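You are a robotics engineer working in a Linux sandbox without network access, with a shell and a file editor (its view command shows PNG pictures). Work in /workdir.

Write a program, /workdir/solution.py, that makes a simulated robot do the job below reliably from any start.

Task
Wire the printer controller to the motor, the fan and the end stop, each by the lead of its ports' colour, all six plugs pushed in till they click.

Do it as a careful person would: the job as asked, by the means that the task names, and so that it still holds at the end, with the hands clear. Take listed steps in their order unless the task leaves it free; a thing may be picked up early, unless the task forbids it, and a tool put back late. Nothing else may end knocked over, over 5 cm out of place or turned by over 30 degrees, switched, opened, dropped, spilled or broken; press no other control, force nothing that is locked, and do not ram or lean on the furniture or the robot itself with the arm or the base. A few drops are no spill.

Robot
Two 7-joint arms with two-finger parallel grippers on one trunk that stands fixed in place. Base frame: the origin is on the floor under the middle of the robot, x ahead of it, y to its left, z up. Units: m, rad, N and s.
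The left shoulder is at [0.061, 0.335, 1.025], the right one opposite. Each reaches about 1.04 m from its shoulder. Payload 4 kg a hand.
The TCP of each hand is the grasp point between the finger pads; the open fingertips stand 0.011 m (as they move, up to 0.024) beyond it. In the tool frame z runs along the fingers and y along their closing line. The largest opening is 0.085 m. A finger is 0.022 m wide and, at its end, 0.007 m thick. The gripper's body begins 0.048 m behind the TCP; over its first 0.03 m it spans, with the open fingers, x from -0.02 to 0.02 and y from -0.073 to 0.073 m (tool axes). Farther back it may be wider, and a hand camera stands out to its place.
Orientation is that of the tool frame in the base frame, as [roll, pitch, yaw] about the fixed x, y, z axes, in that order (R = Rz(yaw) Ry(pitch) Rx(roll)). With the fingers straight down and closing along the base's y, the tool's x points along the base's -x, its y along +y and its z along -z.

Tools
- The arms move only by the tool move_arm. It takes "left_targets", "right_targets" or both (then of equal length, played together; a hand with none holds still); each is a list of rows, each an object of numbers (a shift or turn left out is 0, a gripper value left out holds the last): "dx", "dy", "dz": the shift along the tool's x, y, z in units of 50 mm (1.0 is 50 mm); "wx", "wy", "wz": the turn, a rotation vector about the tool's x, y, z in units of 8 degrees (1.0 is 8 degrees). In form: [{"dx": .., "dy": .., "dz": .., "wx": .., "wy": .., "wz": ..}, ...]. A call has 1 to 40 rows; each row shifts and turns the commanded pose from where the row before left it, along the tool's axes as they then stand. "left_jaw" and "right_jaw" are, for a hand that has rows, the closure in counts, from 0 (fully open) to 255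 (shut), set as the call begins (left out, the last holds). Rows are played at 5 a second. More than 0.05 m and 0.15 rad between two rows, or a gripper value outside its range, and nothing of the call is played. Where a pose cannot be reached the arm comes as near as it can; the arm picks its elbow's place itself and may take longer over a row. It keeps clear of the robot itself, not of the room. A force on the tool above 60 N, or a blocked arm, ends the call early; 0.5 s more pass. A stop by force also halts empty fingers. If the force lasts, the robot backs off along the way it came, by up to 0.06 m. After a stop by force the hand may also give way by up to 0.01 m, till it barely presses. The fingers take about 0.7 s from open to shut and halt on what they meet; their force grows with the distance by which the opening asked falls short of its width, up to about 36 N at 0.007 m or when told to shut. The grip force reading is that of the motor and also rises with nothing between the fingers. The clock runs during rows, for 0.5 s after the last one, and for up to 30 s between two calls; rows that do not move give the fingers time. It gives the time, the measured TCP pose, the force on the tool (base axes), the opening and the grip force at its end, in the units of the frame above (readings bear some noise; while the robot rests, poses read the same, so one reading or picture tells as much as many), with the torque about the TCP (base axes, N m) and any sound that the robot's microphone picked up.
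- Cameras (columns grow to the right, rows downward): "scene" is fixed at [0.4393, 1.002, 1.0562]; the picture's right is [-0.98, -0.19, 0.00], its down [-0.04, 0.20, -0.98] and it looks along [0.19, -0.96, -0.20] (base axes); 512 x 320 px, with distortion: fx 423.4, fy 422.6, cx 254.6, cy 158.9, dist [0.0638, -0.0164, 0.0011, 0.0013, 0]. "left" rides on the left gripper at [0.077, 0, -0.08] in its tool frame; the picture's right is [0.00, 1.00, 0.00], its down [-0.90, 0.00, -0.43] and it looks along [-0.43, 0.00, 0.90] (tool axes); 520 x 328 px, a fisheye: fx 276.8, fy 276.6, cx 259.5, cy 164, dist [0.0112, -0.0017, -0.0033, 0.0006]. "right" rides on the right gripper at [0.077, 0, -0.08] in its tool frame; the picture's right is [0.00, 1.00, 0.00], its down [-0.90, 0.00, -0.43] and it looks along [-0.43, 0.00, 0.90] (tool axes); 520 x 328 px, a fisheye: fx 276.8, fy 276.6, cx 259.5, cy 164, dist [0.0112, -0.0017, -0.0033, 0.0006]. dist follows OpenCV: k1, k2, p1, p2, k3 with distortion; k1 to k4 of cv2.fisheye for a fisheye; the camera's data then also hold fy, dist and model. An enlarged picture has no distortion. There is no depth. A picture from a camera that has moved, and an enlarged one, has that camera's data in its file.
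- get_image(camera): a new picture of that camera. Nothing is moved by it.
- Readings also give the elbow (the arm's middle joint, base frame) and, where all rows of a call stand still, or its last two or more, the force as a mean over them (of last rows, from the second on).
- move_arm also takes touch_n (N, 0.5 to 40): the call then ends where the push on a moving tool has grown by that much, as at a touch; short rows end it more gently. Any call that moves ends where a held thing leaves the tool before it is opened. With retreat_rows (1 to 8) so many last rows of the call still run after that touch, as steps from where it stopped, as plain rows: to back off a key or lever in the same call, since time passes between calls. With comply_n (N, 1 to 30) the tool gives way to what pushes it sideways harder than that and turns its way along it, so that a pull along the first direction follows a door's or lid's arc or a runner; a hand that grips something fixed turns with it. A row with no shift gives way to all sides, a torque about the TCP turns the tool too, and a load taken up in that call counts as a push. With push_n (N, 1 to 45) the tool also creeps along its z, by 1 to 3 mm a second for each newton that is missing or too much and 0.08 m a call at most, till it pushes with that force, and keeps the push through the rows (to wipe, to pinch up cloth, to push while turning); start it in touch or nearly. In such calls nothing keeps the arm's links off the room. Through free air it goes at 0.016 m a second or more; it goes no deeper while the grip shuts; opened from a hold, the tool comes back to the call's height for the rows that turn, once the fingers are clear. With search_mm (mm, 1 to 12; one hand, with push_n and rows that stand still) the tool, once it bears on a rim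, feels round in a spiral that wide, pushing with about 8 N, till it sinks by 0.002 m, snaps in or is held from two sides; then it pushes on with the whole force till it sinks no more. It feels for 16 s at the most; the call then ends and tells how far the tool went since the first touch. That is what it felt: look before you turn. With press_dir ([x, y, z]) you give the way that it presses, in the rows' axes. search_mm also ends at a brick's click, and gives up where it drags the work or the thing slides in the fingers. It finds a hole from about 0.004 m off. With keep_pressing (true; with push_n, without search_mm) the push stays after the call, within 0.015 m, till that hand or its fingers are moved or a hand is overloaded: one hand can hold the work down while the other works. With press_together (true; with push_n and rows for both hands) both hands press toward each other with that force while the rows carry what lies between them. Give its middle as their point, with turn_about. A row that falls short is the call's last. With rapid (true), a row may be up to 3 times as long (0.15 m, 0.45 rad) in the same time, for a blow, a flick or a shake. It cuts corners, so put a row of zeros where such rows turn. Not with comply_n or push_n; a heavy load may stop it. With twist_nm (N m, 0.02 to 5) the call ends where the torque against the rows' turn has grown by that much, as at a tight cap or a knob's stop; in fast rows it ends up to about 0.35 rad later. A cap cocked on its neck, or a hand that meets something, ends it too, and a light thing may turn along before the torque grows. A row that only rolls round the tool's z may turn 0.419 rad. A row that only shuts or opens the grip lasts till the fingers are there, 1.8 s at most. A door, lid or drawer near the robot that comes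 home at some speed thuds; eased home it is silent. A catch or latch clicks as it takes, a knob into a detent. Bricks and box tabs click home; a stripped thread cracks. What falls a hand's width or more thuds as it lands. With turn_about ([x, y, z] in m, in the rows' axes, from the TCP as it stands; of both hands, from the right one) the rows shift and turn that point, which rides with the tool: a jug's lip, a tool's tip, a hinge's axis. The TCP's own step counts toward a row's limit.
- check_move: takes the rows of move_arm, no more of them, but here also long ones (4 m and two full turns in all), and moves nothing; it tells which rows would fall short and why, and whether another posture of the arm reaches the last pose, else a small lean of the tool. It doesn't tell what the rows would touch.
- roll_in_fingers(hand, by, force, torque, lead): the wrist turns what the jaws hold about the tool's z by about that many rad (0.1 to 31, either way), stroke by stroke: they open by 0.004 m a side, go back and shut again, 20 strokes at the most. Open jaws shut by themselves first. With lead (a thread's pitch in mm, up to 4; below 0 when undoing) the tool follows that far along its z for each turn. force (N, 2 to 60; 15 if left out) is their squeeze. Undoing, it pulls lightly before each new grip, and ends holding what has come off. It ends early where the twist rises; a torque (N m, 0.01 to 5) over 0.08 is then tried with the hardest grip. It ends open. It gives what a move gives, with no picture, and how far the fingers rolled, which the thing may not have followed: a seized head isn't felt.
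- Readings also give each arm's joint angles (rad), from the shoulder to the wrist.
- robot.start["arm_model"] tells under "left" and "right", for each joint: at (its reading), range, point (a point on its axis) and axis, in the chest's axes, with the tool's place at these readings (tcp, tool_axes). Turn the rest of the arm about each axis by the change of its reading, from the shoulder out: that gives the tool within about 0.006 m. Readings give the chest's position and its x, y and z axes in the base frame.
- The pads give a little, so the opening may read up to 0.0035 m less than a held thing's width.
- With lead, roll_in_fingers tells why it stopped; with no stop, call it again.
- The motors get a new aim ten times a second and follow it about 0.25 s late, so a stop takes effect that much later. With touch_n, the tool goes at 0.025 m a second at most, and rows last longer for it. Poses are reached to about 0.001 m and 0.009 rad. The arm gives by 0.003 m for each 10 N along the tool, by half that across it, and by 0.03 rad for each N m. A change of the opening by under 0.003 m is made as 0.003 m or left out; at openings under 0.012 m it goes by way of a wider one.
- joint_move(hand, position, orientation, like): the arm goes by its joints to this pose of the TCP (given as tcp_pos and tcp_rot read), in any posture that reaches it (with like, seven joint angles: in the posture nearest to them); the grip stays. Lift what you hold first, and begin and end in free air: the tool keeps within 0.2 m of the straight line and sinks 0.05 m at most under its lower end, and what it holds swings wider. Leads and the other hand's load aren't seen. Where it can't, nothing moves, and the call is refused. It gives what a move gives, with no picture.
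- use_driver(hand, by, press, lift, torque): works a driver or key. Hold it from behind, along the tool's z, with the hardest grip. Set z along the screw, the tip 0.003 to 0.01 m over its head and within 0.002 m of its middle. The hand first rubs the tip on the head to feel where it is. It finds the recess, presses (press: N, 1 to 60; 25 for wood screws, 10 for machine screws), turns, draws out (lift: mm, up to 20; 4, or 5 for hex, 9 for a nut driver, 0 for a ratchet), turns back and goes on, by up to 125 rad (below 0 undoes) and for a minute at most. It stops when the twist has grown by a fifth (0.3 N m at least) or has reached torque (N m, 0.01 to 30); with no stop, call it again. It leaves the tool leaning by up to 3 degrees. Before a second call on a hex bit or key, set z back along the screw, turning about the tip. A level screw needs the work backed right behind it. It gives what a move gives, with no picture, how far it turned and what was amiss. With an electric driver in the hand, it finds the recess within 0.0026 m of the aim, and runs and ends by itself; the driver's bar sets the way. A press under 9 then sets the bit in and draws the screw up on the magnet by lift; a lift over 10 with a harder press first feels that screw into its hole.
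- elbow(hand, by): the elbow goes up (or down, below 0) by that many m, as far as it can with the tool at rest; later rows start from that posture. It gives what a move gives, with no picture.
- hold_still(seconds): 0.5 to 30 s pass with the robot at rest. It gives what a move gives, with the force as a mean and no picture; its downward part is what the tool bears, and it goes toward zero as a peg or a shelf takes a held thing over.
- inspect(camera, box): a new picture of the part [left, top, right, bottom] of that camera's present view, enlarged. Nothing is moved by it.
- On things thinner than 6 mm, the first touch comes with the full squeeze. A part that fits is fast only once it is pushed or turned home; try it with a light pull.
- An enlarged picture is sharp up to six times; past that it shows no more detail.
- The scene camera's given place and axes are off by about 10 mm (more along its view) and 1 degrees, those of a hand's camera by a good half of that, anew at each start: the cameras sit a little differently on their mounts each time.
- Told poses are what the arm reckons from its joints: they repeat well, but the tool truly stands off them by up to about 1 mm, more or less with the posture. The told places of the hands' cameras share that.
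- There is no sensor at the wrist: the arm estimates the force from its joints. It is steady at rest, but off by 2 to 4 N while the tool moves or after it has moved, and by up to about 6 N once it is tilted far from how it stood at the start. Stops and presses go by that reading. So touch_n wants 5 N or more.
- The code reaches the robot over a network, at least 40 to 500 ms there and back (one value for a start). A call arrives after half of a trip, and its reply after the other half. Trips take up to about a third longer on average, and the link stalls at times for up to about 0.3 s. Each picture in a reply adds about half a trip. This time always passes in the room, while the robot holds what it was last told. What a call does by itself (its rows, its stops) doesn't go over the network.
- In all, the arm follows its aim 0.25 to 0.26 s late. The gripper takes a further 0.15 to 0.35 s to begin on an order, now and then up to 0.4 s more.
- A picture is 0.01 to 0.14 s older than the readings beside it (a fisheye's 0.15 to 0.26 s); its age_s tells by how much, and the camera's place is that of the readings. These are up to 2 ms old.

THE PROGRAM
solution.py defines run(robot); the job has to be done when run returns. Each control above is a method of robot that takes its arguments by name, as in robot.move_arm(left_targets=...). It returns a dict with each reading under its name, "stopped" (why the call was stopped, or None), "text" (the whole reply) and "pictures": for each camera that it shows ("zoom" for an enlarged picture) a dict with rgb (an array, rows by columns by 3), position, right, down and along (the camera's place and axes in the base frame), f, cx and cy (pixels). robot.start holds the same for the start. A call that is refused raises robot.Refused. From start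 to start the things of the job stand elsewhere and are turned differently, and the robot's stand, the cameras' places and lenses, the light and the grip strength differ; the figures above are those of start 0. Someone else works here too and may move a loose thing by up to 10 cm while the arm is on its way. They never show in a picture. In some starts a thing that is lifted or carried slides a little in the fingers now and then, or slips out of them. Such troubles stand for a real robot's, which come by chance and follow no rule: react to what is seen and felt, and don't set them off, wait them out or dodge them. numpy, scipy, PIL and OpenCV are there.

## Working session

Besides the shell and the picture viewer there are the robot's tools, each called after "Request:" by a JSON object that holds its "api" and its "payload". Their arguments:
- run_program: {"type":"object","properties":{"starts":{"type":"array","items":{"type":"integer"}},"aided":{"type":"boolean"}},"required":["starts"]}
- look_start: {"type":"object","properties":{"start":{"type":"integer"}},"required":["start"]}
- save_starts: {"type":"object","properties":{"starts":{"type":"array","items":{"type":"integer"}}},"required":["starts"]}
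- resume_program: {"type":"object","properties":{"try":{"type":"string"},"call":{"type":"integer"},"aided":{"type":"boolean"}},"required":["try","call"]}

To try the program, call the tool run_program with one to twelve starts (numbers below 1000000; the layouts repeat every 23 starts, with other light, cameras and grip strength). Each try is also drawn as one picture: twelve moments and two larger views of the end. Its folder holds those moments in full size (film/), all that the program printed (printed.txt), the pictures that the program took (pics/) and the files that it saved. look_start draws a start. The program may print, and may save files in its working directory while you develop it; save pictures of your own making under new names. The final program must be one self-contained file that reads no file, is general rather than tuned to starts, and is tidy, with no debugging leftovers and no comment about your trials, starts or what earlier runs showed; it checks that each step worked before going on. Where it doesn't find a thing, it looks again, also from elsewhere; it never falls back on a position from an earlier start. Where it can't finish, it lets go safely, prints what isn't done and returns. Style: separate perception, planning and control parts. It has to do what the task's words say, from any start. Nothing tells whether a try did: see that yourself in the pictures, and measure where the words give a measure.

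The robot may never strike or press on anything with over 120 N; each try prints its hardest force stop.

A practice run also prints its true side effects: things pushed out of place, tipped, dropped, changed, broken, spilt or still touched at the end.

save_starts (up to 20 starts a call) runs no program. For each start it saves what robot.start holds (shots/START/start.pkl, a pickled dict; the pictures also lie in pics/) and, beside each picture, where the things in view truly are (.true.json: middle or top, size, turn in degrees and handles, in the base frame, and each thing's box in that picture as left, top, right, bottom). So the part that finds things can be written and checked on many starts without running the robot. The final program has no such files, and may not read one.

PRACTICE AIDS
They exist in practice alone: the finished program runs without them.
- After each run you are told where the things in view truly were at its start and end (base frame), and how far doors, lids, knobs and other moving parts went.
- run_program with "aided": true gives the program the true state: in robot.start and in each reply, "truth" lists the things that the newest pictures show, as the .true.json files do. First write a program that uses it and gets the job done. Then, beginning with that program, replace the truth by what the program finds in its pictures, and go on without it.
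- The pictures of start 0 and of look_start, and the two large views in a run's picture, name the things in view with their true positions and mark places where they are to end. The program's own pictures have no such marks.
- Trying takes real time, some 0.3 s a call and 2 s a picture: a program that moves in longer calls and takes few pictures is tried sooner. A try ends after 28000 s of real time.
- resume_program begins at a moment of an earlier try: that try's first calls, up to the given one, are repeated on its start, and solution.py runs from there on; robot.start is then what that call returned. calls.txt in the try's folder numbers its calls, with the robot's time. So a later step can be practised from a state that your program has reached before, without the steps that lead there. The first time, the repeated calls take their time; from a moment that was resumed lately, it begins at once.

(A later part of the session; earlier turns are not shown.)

```bash
cd /workdir && cat src/a_head.py src/b_perception.py | head -c 29000
```

```text
"""Wires a printer controller to its motor, its fan and its end stop.

The left hand does the work. Its camera finds the row of boxes, calibrates
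itself on the port patches and the fingers, and locates each plug, first on the
bench and again between the fingers. Each plug is pushed in until it is heard to
click. A port that is too far off for an upright hand gets its plug by way of
the controller's port of the same colour, which holds the plug while the hand
takes it again at a slant.

Frames: a plug's origin is the middle of its body's front face, with x along
the nose and z up. A port's frame is that of a plug seated in it.
"""
import itertools
import re
from contextlib import suppress
from dataclasses import dataclass
from functools import cached_property, lru_cache

import cv2
import numpy as np
from scipy.ndimage import gaussian_filter1d, map_coordinates
from scipy.optimize import least_squares
from scipy.spatial.transform import Rotation

MM = 0.001
DEG = np.pi / 180
UP = np.array([0.0, 0.0, 1.0])

# The leads.
COLOURS = ("blue", "red", "yellow")
PLUG_WIDTH = {"blue": 18.2 * MM, "red": 13 * MM, "yellow": 15.6 * MM}
PLUG_LENGTH, PLUG_HEIGHT, PLUG_ROUNDING = 22 * MM, 11 * MM, 0.65 * MM
RIM_GLOSS = 0.15 * MM  # the colour ends this far inside a body's outline
NOSE_LENGTH, NOSE_INSET = 6.35 * MM, 3 * MM
BOOT_RADIUS, CABLE_WIDTH = 3.3 * MM, 4 * MM
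SLACK_SPAN = 0.28  # over this distance a lead still has its slack

# The boxes. A block is (from, to) along the x, y and z of a box's middle port.
DEVICE = {"blue": "motor", "red": "fan", "yellow": "end stop"}
PATCH_SIZE = (32.1 * MM, 22.1 * MM)
PORT_PITCH, PORT_HEIGHT = 50 * MM, 33.9 * MM
BLOCKS = {
    "controller": [((0, -78, -35), (70, 78, 28))],
    "motor": [((0, -27, -35), (52, 27, 27)), ((3, -22, 27), (49, 22, 68)), ((17, -9, 68), (35, 9, 90))],
    "fan": [((0, -27, -35), (46, 27, 27)), ((12, -27, 27), (32, 27, 80))],
    "end stop": [((0, -25, -35), (46, 25, 29)), ((8, -17, 29), (36, 17, 48))],
}
TYPICAL_BENCH = 0.74  # only to aim the first look; the height is then measured
BACK_ROOM = 0.2  # a wall may stand behind the boxes: the arm goes no farther than this behind their fronts

# The left arm.
SHOULDER = np.array([0.06, 0.33, 1.025])
WRIST_BEHIND_TCP, TIPS_BEYOND_TCP = 0.3095, 24 * MM
UPPER_ARM, FOREARM = 0.421, 0.314
SWIVEL = 68 * DEG  # of the elbow, from straight up toward the robot's middle
MOST_BEND, MOST_TWIST = 1.92, 2.8  # of the wrist
LEAST_REACH, EASY_REACH, FULL_REACH = 0.33, 0.715, 0.728  # from the shoulder to the wrist
FULL_OPENING, FINGER_WIDTH, FINGER_THICKNESS = 85.2 * MM, 22 * MM, 7.5 * MM
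SEAM = np.array([[FINGER_WIDTH / 2, 0, 0], [FINGER_WIDTH / 2, 0, 12 * MM]])  # between the shut fingers


# ---------------------------------------------------------------- geometry

class Pose:
    """A position p with axes R."""

    def __init__(self, p=(0, 0, 0), R=None):
        self.p = np.array(p, float)
        self.R = np.eye(3) if R is None else np.array(R, float)

    @classmethod
    def from_vector(cls, vector):
        return cls(vector[:3], turn(vector[3:6]))

    def vector(self):
        return np.r_[self.p, Rotation.from_matrix(self.R).as_rotvec()]

    def __matmul__(self, other):
        return Pose(self(other.p), self.R @ other.R)

    def __call__(self, points):
        return np.asarray(points) @ self.R.T + self.p

    def inverse(self):
        return Pose(-self.p @ self.R, self.R.T)

    def moved(self, shift):
        return Pose(self.p + shift, self.R)

    @property
    def heading(self):
        return np.arctan2(self.R[1, 0], self.R[0, 0])


def turn(rotation_vector):
    return Rotation.from_rotvec(rotation_vector).as_matrix()


def level(point, heading):
    return Pose(point, turn(heading * UP))


def unit(vectors):
    return vectors / np.maximum(np.linalg.norm(vectors, axis=-1, keepdims=True), 1e-12)


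def wrapped(angle, middle=0.0):
    return (angle - middle + np.pi) % (2 * np.pi) - np.pi + middle


def grid(*axes):
    """All combinations of the values along each axis, one to a row."""
    return np.stack(np.meshgrid(*axes, indexing="ij"), -1).reshape(-1, len(axes)).astype(float)


def corners(low, high):
    return grid(*zip(low, high))


def body_box(colour):
    half = PLUG_WIDTH[colour] / 2
    return np.array([-PLUG_LENGTH, -half, -PLUG_HEIGHT / 2]), np.array([0, half, PLUG_HEIGHT / 2])


def nose_box(colour):
    high = np.array([NOSE_LENGTH, PLUG_WIDTH[colour] / 2 - NOSE_INSET, PLUG_HEIGHT / 2 - NOSE_INSET])
    return high * [0, -1, -1], high


def tail_box(length):
    return (np.array([-PLUG_LENGTH - length, -BOOT_RADIUS, -BOOT_RADIUS]),
            np.array([-PLUG_LENGTH, BOOT_RADIUS, BOOT_RADIUS]))


@dataclass(eq=False)
class Port:
    box: str
    colour: str
    pose: Pose
    filled: bool = False

    def __post_init__(self):
        self.plug_at = self.pose.p  # where the plug that belongs here was last seen or left

    def __str__(self):
        return f"the {self.box}'s {self.colour} port"


@dataclass(eq=False)
class Plug:
    colour: str
    pose: Pose
    score: float = 0.0
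    views: tuple = ()  # the pictures in which it was found
    port: Port = None  # where it belongs

    @property
    def middle(self):
        return self.pose([-PLUG_LENGTH / 2, 0, 0])


class Row:
    """The four boxes with their six ports, from the pose of each box's middle port."""

    def __init__(self, boxes):
        self.boxes = boxes
        self.ports = [Port("controller", colour, boxes["controller"] @ Pose([0, (1 - k) * PORT_PITCH, 0]))
                      for k, colour in enumerate(COLOURS)]
        self.ports += [Port(DEVICE[colour], colour, boxes[DEVICE[colour]]) for colour in COLOURS]
        self.bench = np.mean([pose.p[2] for pose in boxes.values()]) - PORT_HEIGHT
        self.heading = boxes["controller"].heading
        ends = [port.pose.p for port in self.ports[3:] if port.colour != "red"]
        self.frame = level([*np.mean(ends, 0)[:2], self.bench], self.heading)

    def ports_of(self, colour):
        """The controller's port and the device's port of a colour."""
        return [port for port in self.ports if port.colour == colour]

    def opposite(self, port):
        """The port at the other end of a port's lead."""
        return next(other for other in self.ports_of(port.colour) if other is not port)

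    def blocks(self, without=None):
        """The boxes and the seated plugs, each as a pose with a low and a high corner."""
        blocks = [(pose, np.array(low) * MM, np.array(high) * MM)
                  for box, pose in self.boxes.items() for low, high in BLOCKS[box]]
        return blocks + [(port.pose, *box) for port in self.ports if port.filled and port is not without
                         for box in (body_box(port.colour), tail_box(25 * MM))]

    def clearance(self, points, without=None):
        """The least distance from any of the points to a block."""
        gaps = []
        for pose, low, high in self.blocks(without):
            local = pose.inverse()(points)
            gaps.append(np.linalg.norm(local - np.clip(local, low, high), axis=-1).min())
        return min(gaps)


# -------------------------------------------------------------- perception

class View:
    """A picture with its camera. mount corrects the camera's told place."""

    def __init__(self, picture, mount=Pose()):
        axes = np.array([picture["right"], picture["down"], picture["along"]]).T
        self.told = Pose(picture["position"], Rotation.from_matrix(axes).as_matrix())
        self.pose = self.told @ mount
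        self.rgb = picture["rgb"].astype(np.float32)
        self.focal = np.array([picture["f"], picture.get("fy", picture["f"])])
        self.centre = np.array([picture["cx"], picture["cy"]])
        self.fisheye = np.array(picture["dist"]) if picture.get("model") == "fisheye" else None
        self.size = np.array(self.rgb.shape[1::-1])

    def _lens(self, angle):
        return angle * (1 + angle ** 2 * np.polyval(self.fisheye[::-1], angle ** 2))

    def project(self, points, pose=None):
        local = (pose or self.pose).inverse()(points)
        across, depth = local[..., :2], local[..., 2:]
        if self.fisheye is None:
            flat = across / np.maximum(depth, 1e-3)
        else:
            angle = np.arctan2(np.linalg.norm(across, axis=-1, keepdims=True), depth)
            flat = unit(across) * self._lens(np.minimum(angle, 1.3))
        return flat * self.focal + self.centre

    def on_plane(self, pixels, height):
        """Where the rays through the pixels meet a level plane."""
        flat = (np.asarray(pixels, float) - self.centre) / self.focal
        if self.fisheye is not None:
            angles = np.linspace(0, 1.3, 200)
            radius = np.linalg.norm(flat, axis=-1, keepdims=True)
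            flat = unit(flat) * np.tan(np.interp(radius, self._lens(angles), angles))
        rays = np.concatenate([flat, np.ones_like(flat[..., :1])], -1) @ self.pose.R.T
        return self.pose.p + rays * (height - self.pose.p[2]) / np.minimum(rays[..., 2:], -1e-3)

    def scale(self, point):
        """Pixels to the metre at a point."""
        return self.focal[0] / np.linalg.norm(point - self.pose.p)

    def shows(self, points):
        pixels = self.project(points)
        return np.all((pixels >= 0) & (pixels <= self.size - 1), -1)

    def at(self, layer, points):
        return sample(layer, self.project(points))

    def silhouette(self, points, grow=0.0):
        """The mask of the points' convex hull, grown by so many metres."""
        mask = np.zeros(self.rgb.shape[:2], np.uint8)
        hull = cv2.convexHull(np.clip(self.project(points), -3000, 3000).round().astype(np.int32))
        cv2.fillConvexPoly(mask, hull, 1)
        rim = int(round(2 * grow * self.scale(np.mean(points, 0))))
        if rim:
            cv2.polylines(mask, [hull], True, 1, min(rim, 200))
        return mask > 0

    @cached_property
    def smooth(self):
        return cv2.GaussianBlur(self.rgb, (0, 0), 0.7)

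    @cached_property
    def brightness(self):
        return self.smooth.mean(-1)

    @cached_property
    def tint(self):
        """For each colour, its surplus over the others. It mixes linearly across an edge."""
        r, g, b = np.moveaxis(self.smooth, -1, 0)
        return {"blue": b - r, "red": r - g, "yellow": g - b}

    @cached_property
    def strength(self):
        """For each colour, how surely a pixel has it, from 0 to 1, whatever the shade."""
        r, g, b = np.moveaxis(self.smooth + 4, -1, 0)

        def ramp(value, low, high):
            return np.clip((value - low) / (high - low), 0, 1)

        lit = ramp(self.smooth.max(-1), 25, 45)
        return {
            "blue": lit * ramp(1 - r / b, 0.15, 0.45) * ramp(1 - g / b, 0.05, 0.2) * ramp(g / r, 0.9, 1.05),
            "red": lit * ramp(1 - np.maximum(g, b) / r, 0.25, 0.55) * ramp(1 - (g - b) / r, 0.72, 0.82),
            "yellow": lit * ramp(1 - b / g, 0.35, 0.6) * ramp(g / r, 0.55, 0.68) * ramp(r / g, 0.95, 1.05),
            "teal": lit * ramp(1 - r / g, 0.06, 0.4) * ramp(g / b, 0.75, 0.87) * ramp(b / g, 0.64, 0.76),
        }

    @cached_property
    def leads(self):
        return np.max([self.strength[colour] for colour in COLOURS], 0)


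def sample(layer, pixels):
    return map_coordinates(np.asarray(layer, np.float32), [pixels[..., 1], pixels[..., 0]], order=1, mode="nearest")


def outlines(mask):
    return cv2.findContours(mask.astype(np.uint8), cv2.RETR_EXTERNAL, cv2.CHAIN_APPROX_NONE)[0]


def find_edges(layer, pixels, normals, reach, gate=None):
    """Where the layer falls off along each outward normal, and by how much a pixel.

    With a gate, only edges count that have the gate high inside and low outside.
    """
    steps = np.arange(-reach - 4, reach + 4.25, 0.5)
    line = pixels[:, None] + steps[:, None] * normals[:, None]
    fall = np.maximum(-2 * gaussian_filter1d(sample(layer, line), 1.5, axis=1, order=1), 0)
    merit = fall * (abs(steps) <= reach) / (1 + (steps / reach) ** 2)
    if gate is not None:
        step = 3 * normals[:, None]
        merit *= np.maximum(sample(gate, line - step) - sample(gate, line + step), 0)
    best = merit.argmax(1)
    each = np.arange(len(best))
    peak = np.maximum(fall - 0.4 * fall[each, best, None], 0) * (abs(steps - steps[best, None]) <= 2.5)
    offset = peak @ steps / np.maximum(peak.sum(1), 1e-9)
    return pixels + offset[:, None] * normals, merit[each, best]


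# The row of boxes.

def find_controller(view):
    """A rough pose of the controller's middle port, from its teal lid and the side where the leads lie."""
    top = TYPICAL_BENCH + PORT_HEIGHT + BLOCKS["controller"][0][1][2] * MM
    masks = [cv2.morphologyEx((view.strength["teal"] > least).astype(np.uint8), cv2.MORPH_CLOSE, np.ones((5, 5)))
             for least in (0.5, 0.25, 0.75)]
    leads = view.on_plane(np.argwhere(view.leads > 0.6)[:, ::-1], TYPICAL_BENCH)
    for outline in (shape for mask in masks for shape in sorted(outlines(mask), key=cv2.contourArea)[:-4:-1]):
        lid = cv2.convexHull(view.on_plane(outline[:, 0], top)[:, :2].astype(np.float32))
        middle, sides, angle = cv2.minAreaRect(lid)
        long, short = max(sides), min(sides)
        if not (0.115 < long < 0.19 and 0.045 < short < 0.09 and cv2.contourArea(lid) > 0.7 * long * short):
            continue
        pose = level([*middle, TYPICAL_BENCH + PORT_HEIGHT], angle * DEG + (sides[0] > sides[1]) * np.pi / 2)
        local = pose.inverse()(leads)
        sides_of_leads = local[(abs(local[:, 1]) < 0.3) & (abs(abs(local[:, 0]) - 0.17) < 0.12), 0]
        if len(sides_of_leads) > 50:
            facing = pose.heading + np.pi * (np.mean(sides_of_leads > 0) > 0.5)
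            return level(pose.p, facing) @ Pose([-short / 2, 0, 0])
    return None


def slotted_blobs(view, colour):
    """The middles of the colour's blobs that have a dark slot in them."""
    middles = []
    for outline in outlines(view.strength[colour] > 0.5):
        hull = cv2.convexHull(outline)
        moments = cv2.moments(hull)
        if moments["m00"] < 40 or cv2.contourArea(outline) < 0.6 * moments["m00"]:
            continue
        middle = np.array([moments["m10"], moments["m01"]]) / moments["m00"]
        ring = middle + 0.75 * (hull[:, 0] - middle)
        value = view.smooth.max(-1)
        if sample(value, middle[None])[0] < 0.8 * np.median(sample(value, ring)):
            middles.append(middle)
    return middles


def find_row(view, guess):
    """The row from a picture of its front. guess is the rough pose of the controller's middle port."""
    blobs = {colour: slotted_blobs(view, colour) for colour in COLOURS}
    ports = np.outer([1, 0, -1], [0, PORT_PITCH, 0])
    fits = []
    for triple in itertools.product(*blobs.values()):
        seen = view.on_plane(np.array(triple), guess.p[2])
        if np.linalg.norm(seen - guess(ports), axis=1).max() < 0.09:
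            fit = least_squares(lambda x: (view.project(level(x[:3], x[3])(ports)) - triple).ravel(),
                                [*seen[1], guess.heading])
            if fit.cost < 3 and abs(fit.x[2] - guess.p[2]) < 0.08:
                fits.append(fit)
    if not fits:
        return None
    x = min(fits, key=lambda fit: fit.cost).x
    boxes = {"controller": level(x[:3], x[3])}
    for colour in COLOURS:
        points = view.on_plane(np.array(blobs[colour]), x[2])
        local = boxes["controller"].inverse()(points)
        misfit = abs(local[:, 0]) + ((abs(local[:, 1]) < 0.085) | (abs(local[:, 1]) > 0.4))
        if misfit.min() > 0.04:
            return None
        boxes[DEVICE[colour]] = level(points[misfit.argmin()], x[3])
    return Row(boxes)


def patch_corners(pose):
    return pose(np.array([[0, -1, -1], [0, 1, -1], [0, 1, 1], [0, -1, 1]]) * [0, *PATCH_SIZE] / 2)


def measure_patch(view, port):
    """The pixels of the four corners of a port's patch, or None unless all its sides are seen."""
    expected = view.project(patch_corners(port.pose))
    area = cv2.contourArea(expected.astype(np.float32))
    shapes = [shape for shape in outlines(view.strength[port.colour] > 0.5)
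              if 0.7 < cv2.contourArea(shape) / area < 1.4]
    if not shapes:
        return None
    shape = min(shapes, key=lambda shape: np.linalg.norm(shape.mean((0, 1)) - expected.mean(0)))
    quad = cv2.approxPolyDP(shape, 0.02 * cv2.arcLength(shape, True), True)[:, 0].astype(float)
    if len(quad) != 4 or quad.min() < 4 or (quad > view.size - 5).any():
        return None
    middle = quad.mean(0)
    order = [np.linalg.norm(quad - middle - corner, axis=1).argmin() for corner in expected - expected.mean(0)]
    if len(set(order)) < 4:
        return None
    lines = []
    for a, b in zip(quad[order], np.roll(quad[order], -1, 0)):
        normal = unit((b - a)[::-1] * [1, -1])
        normal *= np.sign(normal @ (a - middle))
        along = a + np.linspace(0.1, 0.9, 30)[:, None] * (b - a)
        edge, _ = find_edges(view.tint[port.colour], along, np.tile(normal, (30, 1)), 5)
        _, spread, axes = np.linalg.svd(edge - edge.mean(0))
        if spread[1] / np.sqrt(30) > 0.4:
            return None
        lines.append(np.r_[axes[1], -axes[1] @ edge.mean(0)])
    crossings = np.cross(np.roll(lines, 1, 0), lines)
    return crossings[:, :2] / crossings[:, 2:]


def calibrate(row, sightings):
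    """Fits the camera's mount and the boxes to sightings (view, port, corner pixels).

    Returns the mount, the new row and each sighting's misfit in metres.
    """
    names = list(row.boxes)

    def unpack(x):
        boxes = {name: level(x[6 + 4 * k:9 + 4 * k], x[9 + 4 * k]) for k, name in enumerate(names)}
        return Pose.from_vector(x[:6]), Row(boxes)

    def misfits(x):
        mount, fitted = unpack(x)
        return np.array([
            (view.project(patch_corners(fitted.ports[row.ports.index(port)].pose), view.told @ mount) - pixels)
            / view.scale(port.pose.p) for view, port, pixels in sightings])

    start = np.r_[np.zeros(6), np.ravel([[*pose.p, pose.heading] for pose in row.boxes.values()])]
    leeway = np.r_[[6 * MM] * 3, [0.7 * DEG] * 3, [0.05] * (4 * len(names))]

    def residuals(x):
        return np.r_[misfits(x).ravel() / (0.1 * MM), (x - start) / leeway]

    x = least_squares(residuals, start, x_scale=leeway).x
    x = least_squares(residuals, x, x_scale=leeway, loss="cauchy").x
    return *unpack(x), np.sqrt((misfits(x) ** 2).mean((1, 2)))


def find_seam(view, hand):
    """How far the dark seam between the shut fingers lies along the hand's y, or None."""
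    shifts = np.outer(np.arange(-90, 91) * 0.1 * MM, [0, 1, 0])
    shade = gaussian_filter1d(view.at(view.brightness, hand(np.linspace(*SEAM, 12) + shifts[:, None])).mean(1), 5)
    contrast = np.minimum(shade[:-60], shade[60:]) / (shade[30:-30] + 1)
    return shifts[30 + contrast.argmax(), 1] if contrast.max() > 1.4 else None


# The plugs.

def hidden_by_row(view, row):
    """The mask of the boxes and of the plugs that are seated in them."""
    return np.any([view.silhouette(pose(corners(low, high))) for pose, low, high in row.blocks()], 0)


def match_plug(view, colour, middle, hidden):
    """The level pose near middle (a body's centre) that looks most like a plug, with a score of up to 1."""
    half = PLUG_WIDTH[colour] / 2
    parts = [
        grid(np.array([-19, -15, -11, -7, -3]) * MM, [2.5 * MM - half, 0, half - 2.5 * MM], [0]),
        grid(np.array([-25, -28, -31, -34, -38]) * MM, [0], [0]),
        np.vstack([grid(np.array([-18, -11, -4]) * MM, [-half - 4.5 * MM, half + 4.5 * MM], [0]),
                   grid([-28 * MM], [-7 * MM, 7 * MM], [0]), grid([6 * MM, 9 * MM], [-3 * MM, 3 * MM], [0])]),
        grid([4.5 * MM, 5.5 * MM], [-1.5 * MM, 1.5 * MM], [2.5 * MM]),
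        grid([5 * MM], [-half - 2 * MM, half + 2 * MM], [0]),
    ]
    shifts = middle + grid(*[np.arange(-4.5, 5, 1.5) * MM] * 2, [0])
    turns = turn(np.outer(np.arange(0, 360, 5) * DEG, UP))

    def read(layer, part):
        offsets = np.einsum("hij,pj->hpi", turns, part + [PLUG_LENGTH / 2, 0, 0])
        return view.at(layer, shifts[:, None, None] + offsets).mean(-1)

    own = view.strength[colour] * ~hidden
    covered = np.maximum(own, 0.6 * view.leads * ~hidden)
    body, tail, outside = read(covered, parts[0]), read(covered, parts[1]), read(own, parts[2])
    nose = np.clip(read(view.brightness, parts[3]) / (read(view.brightness, parts[4]) + 1) - 1, 0, 0.3) / 0.3
    score = 0.45 * body + 0.3 * tail + 0.25 * nose * (1 - read(view.leads, parts[3])) - 0.45 * outside
    i, k = np.unravel_index(score.argmax(), score.shape)
    return Plug(colour, Pose(shifts[i], turns[k]) @ Pose([PLUG_LENGTH / 2, 0, 0]), score[i, k], (view,))


def bench_points(row, height):
    """A millimetre grid over the bench in front of the row."""
    xs, ys = np.arange(-400, 120) * MM, np.arange(-500, 500) * MM
    return row.frame(grid(xs, ys, [height])).reshape(len(xs), len(ys), 3)


def from_above(view, layers, points):
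    pixels = view.project(points).astype(np.float32)
    return [cv2.remap(layer, pixels, None, cv2.INTER_LINEAR) for layer in layers]


def find_plugs(view, row, colour):
    """A lead's loose plugs on the bench: its thick places that have a nose and a tail."""
    hidden = hidden_by_row(view, row)
    points = bench_points(row, PLUG_HEIGHT / 2)
    own, every = from_above(view, [view.strength[colour] * ~hidden, view.leads * ~hidden], points)
    solid = cv2.morphologyEx((every > 0.5).astype(np.uint8), cv2.MORPH_CLOSE, np.ones((3, 3)))
    _, labels, extents, _ = cv2.connectedComponentsWithStats(solid)
    on_a_lead = np.hypot(extents[:, cv2.CC_STAT_WIDTH], extents[:, cv2.CC_STAT_HEIGHT])[labels] > 48
    share = cv2.GaussianBlur(own, (0, 0), 5) * on_a_lead * (cv2.distanceTransform(solid, cv2.DIST_L2, 5) >= 4.5)
    plugs = []
    for _ in range(6):
        i, k = np.unravel_index(share.argmax(), share.shape)
        if share[i, k] < 0.4:
            break
        cv2.circle(share, (int(k), int(i)), 13, 0, -1)
        plugs.append(match_plug(view, colour, points[i, k], hidden))
    return [plug for plug in plugs if plug.score > 0.55 and not is_a_boot(plug, view, row)]


def is_a_boot(plug, view, row):
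    """Whether what was taken for a loose plug is the boot of a seated one."""
    return any(sample(view.silhouette(port.pose(corners(*tail_box(15 * MM))), 3 * MM), view.project([plug.middle]))
               for port in row.ports_of(plug.colour) if port.filled)


def find_cable(view, row, colour):
    """Level poses along the straight stretches of a lead's cable, each with x along the cable."""
    points = bench_points(row, CABLE_WIDTH / 2)
    own, = from_above(view, [view.strength[colour] * ~hidden_by_row(view, row)], points)
    cells = points[own > 0.5]
    poses = []
    for cell in cells[::7]:
        near = cells[np.linalg.norm(cells - cell, axis=1) < 11 * MM]
        middle = near.mean(0)
        if len(near) < 30 or any(np.linalg.norm(middle - pose.p) < 10 * MM for pose in poses):
            continue
        _, spread, axes = np.linalg.svd(near - middle, full_matrices=False)
        along, across = spread[:2] / np.sqrt(len(near))
        if along > 5.5 * MM and across < 2 * MM:
            poses.append(level(middle, np.arctan2(axes[0, 1], axes[0, 0])))
    return poses


def other_leads(view, row, plug):
    """Where the picture shows any lead but the plug and the first stretch of its cable."""
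    own = view.silhouette(plug.pose(corners(*body_box(plug.colour))), 2 * MM)
    own |= view.silhouette(plug.pose(corners([-70 * MM, -9 * MM, -4 * MM], [-PLUG_LENGTH, 9 * MM, 2 * MM])))
    layers = [view.strength[colour] * ~(own & (colour == plug.colour)) for colour in COLOURS]
    return np.max(layers, 0) * ~hidden_by_row(view, row)


class Surroundings:
    """The space that leads take up around a plug, carved out of the views. neighbours are other loose plugs."""

    def __init__(self, views, row, plug, neighbours=()):
        self.views = views
        self.neighbours = neighbours
        self.others = [other_leads(view, row, plug) for view in views]

    def covered(self, points):
        """How surely any view shows another lead at each point."""
        return np.max([view.at(others, points) * view.shows(points)
                       for view, others in zip(self.views, self.others)], 0)

    def occupied(self, points):
        """Whether each point is at a neighbour's nose, or has another lead's colour in all views that show it."""
        shown = np.array([view.shows(points) for view in self.views])
        coloured = np.array([view.at(view.leads, points) > 0.5 for view in self.views])
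        taken = (coloured | ~shown).all(0) & (self.covered(points) > 0.5)
        for neighbour in self.neighbours:
            local = neighbour.pose.inverse()(points)
            taken |= np.linalg.norm(local - np.clip(local, *nose_box(neighbour.colour)), axis=-1) < 1.5 * MM
        return taken


def distinct(plugs):
    """The best of each group of sightings of one plug, best first."""
    kept = []
    for plug in sorted(plugs, key=lambda plug: -plug.score):
        if all(np.linalg.norm(plug.middle - other.middle) > 14 * MM for other in kept):
            kept.append(plug)
    return kept


def box_outline(view, pose, low, high, rounding):
    """Points on the outline of a rounded box as the view sees it, their outward normals and their edges' numbers."""
    eye = pose.inverse()(view.pose.p)
    low, high = low + rounding, high - rounding
    points, normals, edges = [], [], []
    for axis in range(3):
        across = [k for k in range(3) if k != axis]
        for number, sides in enumerate(itertools.product((-1, 1), repeat=2)):
            outward = np.zeros(3)
            outward[across] = sides
            corner = np.where(outward > 0, high, low)
            facing = ((eye - corner) * outward)[across] > 0
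            if facing[0] == facing[1]:
                continue
            count = max(int((high - low)[axis] / (0.5 * MM)), 3)
            line = np.tile(corner, (count, 1))
            line[:, axis] = np.linspace(low[axis] + 0.4 * MM, high[axis] - 0.4 * MM, count)
            normal = unit(np.cross(np.eye(3)[axis], corner - eye))
            normal *= np.sign(normal @ outward)
            points.append(line + rounding * normal)
            normals.append(np.tile(normal, (count, 1)))
            edges.append(np.full(count, 4 * axis + number))
    return np.vstack(points), np.vstack(normals), np.concatenate(edges)


def plug_edges(view, colour, pose, reach, usable=None):
    """Pairs the outline of a plug at pose with edges in the picture, up to reach metres off.

    usable tells of points in space whether an edge may be sought there.
    Returns the model's points, the pixels found, their normals, and which of them were clear edges.
    """
    body, nose = body_box(colour) + np.array([[RIM_GLOSS], [-RIM_GLOSS]]), nose_box(colour)
    tail = view.silhouette(pose(corners(*tail_box(25 * MM))), 1 * MM)
    body_mask = view.silhouette(pose(corners(*body)), 0.3 * MM)
    found = []
    for box, rounding, excluded, layer, gate in (
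            (body, PLUG_ROUNDING, tail, view.tint[colour], view.strength[colour]),
            (nose, 0.0, body_mask, view.brightness * (1 - 0.7 * view.leads), None)):
        points, normals, edges = box_outline(view, pose, *box, rounding)
        pixels = view.project(pose(points))
        on_rib = (edges < 4) & (abs(points[:, 0] + 15 * MM) < 4.2 * MM)
        use = (sample(excluded, pixels) < 0.5) & ~on_rib & view.shows(pose(points))
        if usable:
            use &= usable(pose(points))
        points, pixels = points[use], pixels[use]
        normals = unit(view.project(pose(points + 0.1 * MM * normals[use])) - pixels)
        edge, merit = find_edges(layer, pixels, normals, max(reach * view.scale(pose.p), 2.0), gate)
        found.append((points, edge, normals, merit > 3))
    return [np.concatenate(part) for part in zip(*found)]


def fit_plug(views, colour, guess, leeway, reach=3 * MM, usable=None, roll=0.0):
    """The plug whose outline fits the pictures; its score is the share of the outline that was matched.

    leeway tells how far it may be from guess: along and about its own x, y and z, rolled about x by roll.
    The pictures after the first may each be shifted a little.
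    """
    leeway = np.r_[np.array(leeway) * np.repeat([MM, DEG], 3), [0.4 * MM] * (2 * len(views) - 2)]
    x, axes = np.zeros(len(leeway)), Pose(R=turn([roll, 0, 0]))

    def pose_at(x):
        return guess @ axes @ Pose.from_vector(x) @ axes.inverse()

    for reach in (reach, reach / 2, 1 * MM, 0.6 * MM, 0.5 * MM):
        edges = [plug_edges(view, colour, pose_at(x), reach, usable) for view in views]
        clear = np.concatenate([found[3] for found in edges])
        if clear.sum() < 12:
            return Plug(colour, guess, 0.0, views)

        def misfit(x):
       
```

Request:
{"api": "run_program", "payload": {"starts": [69000,69001,69002,69003,69004,69005,69006,69007,69008,69009,69010,69011]}}

```text
start 69000: the program ran to its end; ended at 495 s after 230 calls; force stops 0; side effects: none; picture: runs/039_start69000/film.png
truly, at the start (base frame, m): blue lead middle [0.67, 0.384, 0.743]; blue plug middle [0.731, 0.471, 0.745], turned -63.0 degrees; blue plug middle [0.776, 0.382, 0.745], turned -63.0 degrees; red lead middle [0.615, 0.228, 0.743]; red plug middle [0.708, 0.28, 0.745], turned -89.0 degrees; red plug middle [0.71, 0.18, 0.745], turned -89.0 degrees; yellow lead middle [0.475, 0.201, 0.74]; yellow plug middle [0.578, 0.237, 0.746], turned -101.0 degrees; yellow plug middle [0.558, 0.129, 0.745], turned -101.0 degrees; two way terminal block middle [0.558, -0.2, 0.75], turned -82.0 degrees; red stepper driver middle [0.638, -0.05, 0.751], turned -94.0 degrees; purple stepper driver middle [0.638, -0.105, 0.751], turned -78.0 degrees; four way terminal block middle [0.558, -0.26, 0.75], turned -96.0 degrees; purple stepper driver middle [0.698, -0.05, 0.751], turned -99.0 degrees; purple stepper driver middle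 [0.698, -0.105, 0.751], turned -84.0 degrees
truly, at the end (base frame, m): blue lead middle [0.644, 0.385, 0.757]; blue plug middle [0.736, 0.44, 0.773], turned -90.0 degrees; blue plug middle [0.737, 0.33, 0.774], turned -90.0 degrees; red lead middle [0.646, 0.21, 0.757]; red plug middle [0.737, 0.28, 0.774], turned -90.0 degrees; red plug middle [0.736, 0.14, 0.774], turned -90.0 degrees; yellow lead middle [0.647, 0.147, 0.759]; yellow plug middle [0.736, 0.23, 0.774], turned -90.0 degrees; yellow plug middle [0.736, 0.065, 0.774], turned -90.0 degrees; red stepper driver middle [0.638, -0.05, 0.751], turned -94.0 degrees; finned heat sink middle [0.558, -0.335, 0.748], turned -85.0 degrees; four way terminal block middle [0.558, -0.26, 0.75], turned -96.0 degrees; purple stepper driver middle [0.698, -0.05, 0.751], turned -99.0 degrees
Done: all six plugs clicked and are seen to be home.

start 69001: the program ran to its end; ended at 576 s after 233 calls; force stops 0; side effects: none; picture: runs/039_start69001/film.png
truly, at the start (base frame, m): blue lead middle [0.558, 0.13, 0.744]; blue plug middle [0.507, 0.225, 0.745], turned 1.0 degrees; blue plug middle [0.607, 0.225, 0.746], turned 1.0 degrees; red lead middle [0.609, 0.199, 0.743]; red plug middle [0.544, 0.283, 0.745], turned 10.0 degrees; red plug middle [0.642, 0.3, 0.745], turned 10.0 degrees; yellow lead middle [0.834, 0.221, 0.743]; yellow plug middle [0.748, 0.29, 0.745], turned 21.0 degrees; yellow plug middle [0.851, 0.329, 0.745], turned 21.0 degrees
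truly, at the end (base frame, m): blue lead middle [0.548, 0.255, 0.768]; blue plug middle [0.46, 0.336, 0.774], turned 1.0 degrees; blue plug middle [0.571, 0.336, 0.774], turned 3.0 degrees; red lead middle [0.681, 0.247, 0.761]; red plug middle [0.62, 0.336, 0.774], turned 0.0 degrees; red plug middle [0.76, 0.336, 0.774], turned 0.0 degrees; yellow lead middle [0.753, 0.247, 0.756]; yellow plug middle [0.67, 0.336, 0.774], turned 0.0 degrees; yellow plug middle [0.835, 0.336, 0.773], turned -1.0 degrees; red stepper driver middle [0.95, 0.238, 0.751], turned -4.0 degrees; purple stepper driver middle [0.95, 0.298, 0.751], turned -9.0 degrees
Done: all six plugs clicked and are seen to be home.

start 69002: the program ran to its end; ended at 492 s after 231 calls; force stops 0; side effects: none; picture: runs/039_start69002/film.png
truly, at the start (base frame, m): blue lead middle [0.622, 0.479, 0.743]; blue plug middle [0.722, 0.517, 0.745], turned -98.0 degrees; blue plug middle [0.709, 0.417, 0.745], turned -98.0 degrees; red lead middle [0.602, 0.312, 0.743]; red plug middle [0.702, 0.35, 0.745], turned -97.0 degrees; red plug middle [0.69, 0.251, 0.745], turned -97.0 degrees; yellow lead middle [0.566, 0.082, 0.743]; yellow plug middle [0.673, 0.107, 0.745], turned -107.0 degrees; yellow plug middle [0.641, 0.002, 0.745], turned -107.0 degrees; two way terminal block middle [0.558, -0.2, 0.75], turned -82.0 degrees; red stepper driver middle [0.638, -0.05, 0.751], turned -94.0 degrees; purple stepper driver middle [0.638, -0.105, 0.751], turned -78.0 degrees; four way terminal block middle [0.558, -0.26, 0.75], turned -96.0 degrees
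truly, at the end (base frame, m): blue lead middle [0.644, 0.385, 0.757]; blue plug middle [0.737, 0.44, 0.774], turned -90.0 degrees; blue plug middle [0.736, 0.33, 0.774], turned -90.0 degrees; red lead middle [0.646, 0.21, 0.757]; red plug middle [0.736, 0.28, 0.774], turned -90.0 degrees; red plug middle [0.736, 0.14, 0.774], turned -90.0 degrees; yellow lead middle [0.647, 0.147, 0.758]; yellow plug middle [0.736, 0.23, 0.774], turned -90.0 degrees; yellow plug middle [0.736, 0.065, 0.774], turned -90.0 degrees; red stepper driver middle [0.638, -0.05, 0.751], turned -94.0 degrees; finned heat sink middle [0.558, -0.335, 0.748], turned -85.0 degrees; four way terminal block middle [0.558, -0.26, 0.75], turned -96.0 degrees; purple stepper driver middle [0.698, -0.05, 0.751], turned -99.0 degrees
Done: all six plugs clicked and are seen to be home.

start 69003: the program ran to its end; ended at 509 s after 217 calls; force stops 0; side effects: none; picture: runs/039_start69003/film.png
truly, at the start (base frame, m): blue lead middle [0.403, 0.186, 0.744]; blue plug middle [0.403, 0.293, 0.745], turned -29.0 degrees; blue plug middle [0.492, 0.245, 0.746], turned -27.0 degrees; red lead middle [0.494, 0.214, 0.743]; red plug middle [0.487, 0.32, 0.745], turned -24.0 degrees; red plug middle [0.578, 0.279, 0.745], turned -24.0 degrees; yellow lead middle [0.697, 0.143, 0.743]; yellow plug middle [0.651, 0.243, 0.745], turned -5.0 degrees; yellow plug middle [0.76, 0.233, 0.745], turned -5.0 degrees
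truly, at the end (base frame, m): blue lead middle [0.547, 0.255, 0.762]; blue plug middle [0.461, 0.336, 0.774], turned 2.0 degrees; blue plug middle [0.571, 0.336, 0.775], turned 2.0 degrees; red lead middle [0.679, 0.248, 0.757]; red plug middle [0.62, 0.336, 0.774], turned 0.0 degrees; red plug middle [0.76, 0.336, 0.774], turned 0.0 degrees; yellow lead middle [0.753, 0.247, 0.756]; yellow plug middle [0.67, 0.336, 0.774], turned 0.0 degrees; yellow plug middle [0.835, 0.336, 0.774], turned 0.0 degrees; red stepper driver middle [0.95, 0.238, 0.751], turned -4.0 degrees; purple stepper driver middle [0.95, 0.298, 0.751], turned -9.0 degrees
Done: all six plugs clicked and are seen to be home.

start 69004: the program ran to its end; ended at 541 s after 236 calls; force stops 0; side effects: none; picture: runs/039_start69004/film.png
truly, at the start (base frame, m): blue lead middle [0.567, 0.452, 0.743]; blue plug middle [0.673, 0.446, 0.745], turned -121.0 degrees; blue plug middle [0.622, 0.361, 0.745], turned -121.0 degrees; red lead middle [0.586, 0.278, 0.744]; red plug middle [0.683, 0.323, 0.745], turned -93.0 degrees; red plug middle [0.677, 0.223, 0.746], turned -93.0 degrees; yellow lead middle [0.638, 0.172, 0.743]; yellow plug middle [0.682, 0.273, 0.745], turned -54.0 degrees; yellow plug middle [0.747, 0.184, 0.745], turned -54.0 degrees; red stepper driver middle [0.638, -0.05, 0.751], turned -94.0 degrees; two way terminal block middle [0.558, -0.2, 0.75], turned -82.0 degrees; purple stepper driver middle [0.638, -0.105, 0.751], turned -78.0 degrees; purple stepper driver middle [0.698, -0.05, 0.751], turned -99.0 degrees; four way terminal block middle [0.558, -0.26, 0.75], turned -96.0 degrees
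truly, at the end (base frame, m): blue lead middle [0.644, 0.386, 0.756]; blue plug middle [0.737, 0.44, 0.774], turned -90.0 degrees; blue plug middle [0.736, 0.33, 0.774], turned -90.0 degrees; red lead middle [0.646, 0.208, 0.757]; red plug middle [0.736, 0.28, 0.774], turned -90.0 degrees; red plug middle [0.736, 0.14, 0.774], turned -90.0 degrees; yellow lead middle [0.647, 0.151, 0.757]; yellow plug middle [0.736, 0.229, 0.774], turned -90.0 degrees; yellow plug middle [0.736, 0.065, 0.774], turned -90.0 degrees; red stepper driver middle [0.638, -0.05, 0.751], turned -94.0 degrees; finned heat sink middle [0.558, -0.335, 0.748], turned -85.0 degrees; four way terminal block middle [0.558, -0.26, 0.75], turned -96.0 degrees; purple stepper driver middle [0.698, -0.05, 0.751], turned -99.0 degrees
Done: all six plugs clicked and are seen to be home.

start 69005: the program ran to its end; ended at 991 s after 405 calls; force stops 0; side effects: none; picture: runs/039_start69005/film.png
truly, at the start (base frame, m): blue lead middle [0.441, 0.176, 0.743]; blue plug middle [0.415, 0.28, 0.745], turned -14.0 degrees; blue plug middle [0.512, 0.256, 0.745], turned -14.0 degrees; red lead middle [0.62, 0.114, 0.743]; red plug middle [0.594, 0.218, 0.745], turned -14.0 degrees; red plug middle [0.691, 0.193, 0.745], turned -14.0 degrees; yellow lead middle [0.692, 0.066, 0.744]; yellow plug middle [0.626, 0.162, 0.745], turned 8.0 degrees; yellow plug middle [0.735, 0.158, 0.745], turned 11.0 degrees
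truly, at the end (base frame, m): blue lead middle [0.515, 0.145, 0.755]; blue plug middle [0.46, 0.236, 0.774], turned 0.0 degrees; blue plug middle [0.57, 0.236, 0.773], turned 0.0 degrees; red lead middle [0.693, 0.147, 0.757]; red plug middle [0.62, 0.236, 0.774], turned 0.0 degrees; red plug middle [0.76, 0.236, 0.774], turned 0.0 degrees; yellow lead middle [0.752, 0.147, 0.758]; yellow plug middle [0.67, 0.236, 0.774], turned 0.0 degrees; yellow plug middle [0.835, 0.236, 0.774], turned -1.0 degrees; red stepper driver middle [0.95, 0.138, 0.751], turned -4.0 degrees
Setback: the red plug slipped in the fingers.
Setback: the red plug slipped in the fingers.
Setback: the fingers came down on something.
Done: all six plugs clicked and are seen to be home.

start 69006: the program ran to its end; ended at 484 s after 228 calls; force stops 0; side effects: none; picture: runs/039_start69006/film.png
truly, at the start (base frame, m): blue lead middle [0.491, 0.263, 0.742]; blue plug middle [0.561, 0.344, 0.745], turned -69.0 degrees; blue plug middle [0.597, 0.25, 0.746], turned -69.0 degrees; red lead middle [0.622, 0.231, 0.743]; red plug middle [0.702, 0.263, 0.745], turned -78.0 degrees; red plug middle [0.722, 0.165, 0.745], turned -79.0 degrees; yellow lead middle [0.62, 0.076, 0.743]; yellow plug middle [0.716, 0.13, 0.745], turned -91.0 degrees; yellow plug middle [0.714, 0.02, 0.745], turned -91.0 degrees; two way terminal block middle [0.558, -0.2, 0.75], turned -82.0 degrees; purple stepper driver middle [0.638, -0.105, 0.751], turned -78.0 degrees; red stepper driver middle [0.638, -0.05, 0.751], turned -94.0 degrees; four way terminal block middle [0.558, -0.26, 0.75], turned -96.0 degrees; purple stepper driver middle [0.698, -0.105, 0.751], turned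 -84.0 degrees; purple stepper driver middle [0.698, -0.05, 0.751], turned -99.0 degrees; finned heat sink middle [0.558, -0.335, 0.748], turned -85.0 degrees
truly, at the end (base frame, m): blue lead middle [0.644, 0.385, 0.757]; blue plug middle [0.736, 0.44, 0.773], turned -90.0 degrees; blue plug middle [0.736, 0.33, 0.774], turned -90.0 degrees; red lead middle [0.653, 0.236, 0.757]; red plug middle [0.736, 0.28, 0.774], turned -90.0 degrees; red plug middle [0.736, 0.14, 0.774], turned -90.0 degrees; yellow lead middle [0.647, 0.147, 0.757]; yellow plug middle [0.736, 0.23, 0.774], turned -90.0 degrees; yellow plug middle [0.736, 0.065, 0.774], turned -90.0 degrees; finned heat sink middle [0.558, -0.335, 0.748], turned -85.0 degrees; red stepper driver middle [0.638, -0.05, 0.751], turned -94.0 degrees; four way terminal block middle [0.558, -0.26, 0.75], turned -96.0 degrees; purple stepper driver middle [0.698, -0.05, 0.751], turned -99.0 degrees
Done: all six plugs clicked and are seen to be home.

start 69007: the program ran to its end; ended at 497 s after 209 calls; force stops 0; side effects: none; picture: runs/039_start69007/film.png
truly, at the start (base frame, m): blue lead middle [0.6, 0.398, 0.743]; blue plug middle [0.664, 0.468, 0.745], turned -60.0 degrees; blue plug middle [0.715, 0.381, 0.745], turned -60.0 degrees; red lead middle [0.55, 0.304, 0.743]; red plug middle [0.646, 0.352, 0.745], turned -91.0 degrees; red plug middle [0.644, 0.252, 0.745], turned -91.0 degrees; yellow lead middle [0.57, 0.007, 0.743]; yellow plug middle [0.619, 0.105, 0.745], turned -57.0 degrees; yellow plug middle [0.68, 0.013, 0.745], turned -57.0 degrees; finned heat sink middle [0.558, -0.335, 0.748], turned -85.0 degrees; four way terminal block middle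 [0.558, -0.26, 0.75], turned -96.0 degrees; two way terminal block middle [0.558, -0.2, 0.75], turned -82.0 degrees
truly, at the end (base frame, m): blue lead middle [0.648, 0.405, 0.758]; blue plug middle [0.737, 0.44, 0.774], turned -90.0 degrees; blue plug middle [0.737, 0.33, 0.774], turned -90.0 degrees; red lead middle [0.646, 0.21, 0.757]; red plug middle [0.737, 0.28, 0.774], turned -90.0 degrees; red plug middle [0.736, 0.14, 0.774], turned -90.0 degrees; yellow lead middle [0.647, 0.147, 0.759]; yellow plug middle [0.737, 0.229, 0.774], turned -90.0 degrees; yellow plug middle [0.737, 0.065, 0.774], turned -90.0 degrees; red stepper driver middle [0.638, -0.05, 0.751], turned -94.0 degrees; finned heat sink middle [0.558, -0.335, 0.748], turned -85.0 degrees; purple stepper driver middle [0.698, -0.05, 0.751], turned -99.0 degrees; four way terminal block middle [0.558, -0.26, 0.75], turned -96.0 degrees
Done: all six plugs clicked and are seen to be home.

start 69008: the program ran to its end; ended at 637 s after 278 calls; force stops 0; side effects: none; picture: runs/039_start69008/film.png
truly, at the start (base frame, m): blue lead middle [0.614, 0.077, 0.743]; blue plug middle [0.551, 0.163, 0.745], turned 8.0 degrees; blue plug middle [0.65, 0.177, 0.745], turned 8.0 degrees; red lead middle [0.593, 0.154, 0.749]; red plug middle [0.544, 0.249, 0.745], turned -3.0 degrees; red plug middle [0.644, 0.244, 0.746], turned -3.0 degrees; yellow lead middle [0.801, 0.171, 0.743]; yellow plug middle [0.731, 0.255, 0.745], turned 10.0 degrees; yellow plug middle [0.839, 0.274, 0.745], turned 10.0 degrees
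truly, at the end (base frame, m): blue lead middle [0.516, 0.194, 0.757]; blue plug middle [0.46, 0.286, 0.774], turned 0.0 degrees; blue plug middle [0.57, 0.286, 0.774], turned 0.0 degrees; red lead middle [0.688, 0.196, 0.762]; red plug middle [0.62, 0.286, 0.774], turned 0.0 degrees; red plug middle [0.76, 0.286, 0.774], turned 0.0 degrees; yellow lead middle [0.752, 0.197, 0.756]; yellow plug middle [0.67, 0.286, 0.774], turned 0.0 degrees; yellow plug middle [0.835, 0.286, 0.773], turned -1.0 degrees; red stepper driver middle [0.95, 0.188, 0.751], turned -4.0 degrees; purple stepper driver middle [0.95, 0.248, 0.751], turned -9.0 degrees
Setback: the blue plug slid too far in the fingers.
Done: all six plugs clicked and are seen to be home.

start 69009: the program ran to its end; ended at 556 s after 253 calls; force stops 0; side effects: none; picture: runs/039_start69009/film.png
truly, at the start (base frame, m): blue lead middle [0.474, 0.043, 0.743]; blue plug middle [0.399, 0.119, 0.745], turned 17.0 degrees; blue plug middle [0.495, 0.148, 0.745], turned 17.0 degrees; red lead middle [0.551, 0.131, 0.743]; red plug middle [0.51, 0.237, 0.745], turned -15.0 degrees; red plug middle [0.606, 0.212, 0.745], turned -15.0 degrees; yellow lead middle [0.769, 0.09, 0.743]; yellow plug middle [0.744, 0.197, 0.745], turned -17.0 degrees; yellow plug middle [0.849, 0.165, 0.745], turned -17.0 degrees
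truly, at the end (base frame, m): blue lead middle [0.515, 0.144, 0.757]; blue plug middle [0.46, 0.236, 0.774], turned 0.0 degrees; blue plug middle [0.57, 0.236, 0.774], turned 0.0 degrees; red lead middle [0.703, 0.147, 0.759]; red plug middle [0.62, 0.236, 0.774], turned 0.0 degrees; red plug middle [0.76, 0.236, 0.774], turned 0.0 degrees; yellow lead middle [0.753, 0.147, 0.756]; yellow plug middle [0.67, 0.236, 0.774], turned 0.0 degrees; yellow plug middle [0.835, 0.236, 0.774], turned -1.0 degrees; red stepper driver middle [0.95, 0.138, 0.751], turned -4.0 degrees; purple stepper driver middle [0.95, 0.198, 0.751], turned -9.0 degrees
Done: all six plugs clicked and are seen to be home.

start 69010: the program ran to its end; ended at 521 s after 234 calls; force stops 0; side effects: none; picture: runs/039_start69010/film.png
truly, at the start (base frame, m): blue lead middle [0.525, 0.166, 0.743]; blue plug middle [0.448, 0.24, 0.745], turned 18.0 degrees; blue plug middle [0.543, 0.271, 0.745], turned 18.0 degrees; red lead middle [0.605, 0.162, 0.745]; red plug middle [0.595, 0.261, 0.746], turned -27.0 degrees; red plug middle [0.693, 0.235, 0.745], turned -28.0 degrees; yellow lead middle [0.862, 0.149, 0.743]; yellow plug middle [0.765, 0.202, 0.745], turned 31.0 degrees; yellow plug middle [0.859, 0.259, 0.745], turned 31.0 degrees
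truly, at the end (base frame, m): blue lead middle [0.515, 0.244, 0.757]; blue plug middle [0.46, 0.336, 0.774], turned 0.0 degrees; blue plug middle [0.57, 0.336, 0.774], turned 0.0 degrees; red lead middle [0.69, 0.246, 0.758]; red plug middle [0.62, 0.336, 0.774], turned 0.0 degrees; red plug middle [0.76, 0.336, 0.774], turned 0.0 degrees; yellow lead middle [0.752, 0.247, 0.756]; yellow plug middle [0.67, 0.336, 0.774], turned 0.0 degrees; yellow plug middle [0.835, 0.336, 0.774], turned -1.0 degrees; red stepper driver middle [0.95, 0.238, 0.751], turned -4.0 degrees; purple stepper driver middle [0.95, 0.298, 0.751], turned -9.0 degrees
Done: all six plugs clicked and are seen to be home.

start 69011: the program ran to its end; ended at 497 s after 207 calls; force stops 0; side effects: none; picture: runs/039_start69011/film.png
truly, at the start (base frame, m): blue lead middle [0.589, 0.507, 0.743]; blue plug middle [0.694, 0.489, 0.745], turned -128.0 degrees; blue plug middle [0.633, 0.409, 0.745], turned -128.0 degrees; red lead middle [0.624, 0.187, 0.743]; red plug middle [0.683, 0.276, 0.745], turned -62.0 degrees; red plug middle [0.73, 0.187, 0.745], turned -62.0 degrees; yellow lead middle [0.605, 0.055, 0.743]; yellow plug middle [0.702, 0.107, 0.745], turned -92.0 degrees; yellow plug middle [0.699, -0.003, 0.745], turned -92.0 degrees; two way terminal block middle [0.558, -0.2, 0.75], turned -82.0 degrees; red stepper driver middle [0.638, -0.05, 0.751], turned -94.0 degrees; purple stepper driver middle [0.638, -0.105, 0.751], turned -78.0 degrees
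truly, at the end (base frame, m): blue lead middle [0.644, 0.385, 0.757]; blue plug middle [0.737, 0.44, 0.774], turned -90.0 degrees; blue plug middle [0.736, 0.33, 0.774], turned -90.0 degrees; red lead middle [0.646, 0.21, 0.756]; red plug middle [0.736, 0.28, 0.774], turned -90.0 degrees; red plug middle [0.736, 0.14, 0.774], turned -90.0 degrees; yellow lead middle [0.647, 0.147, 0.758]; yellow plug middle [0.736, 0.23, 0.774], turned -90.0 degrees; yellow plug middle [0.736, 0.065, 0.774], turned -90.0 degrees; red stepper driver middle [0.638, -0.05, 0.751], turned -94.0 degrees; finned heat sink middle [0.558, -0.335, 0.748], turned -85.0 degrees; four way terminal block middle [0.558, -0.26, 0.75], turned -96.0 degrees; purple stepper driver middle [0.698, -0.05, 0.751], turned -99.0 degrees
Done: all six plugs clicked and are seen to be home.
```

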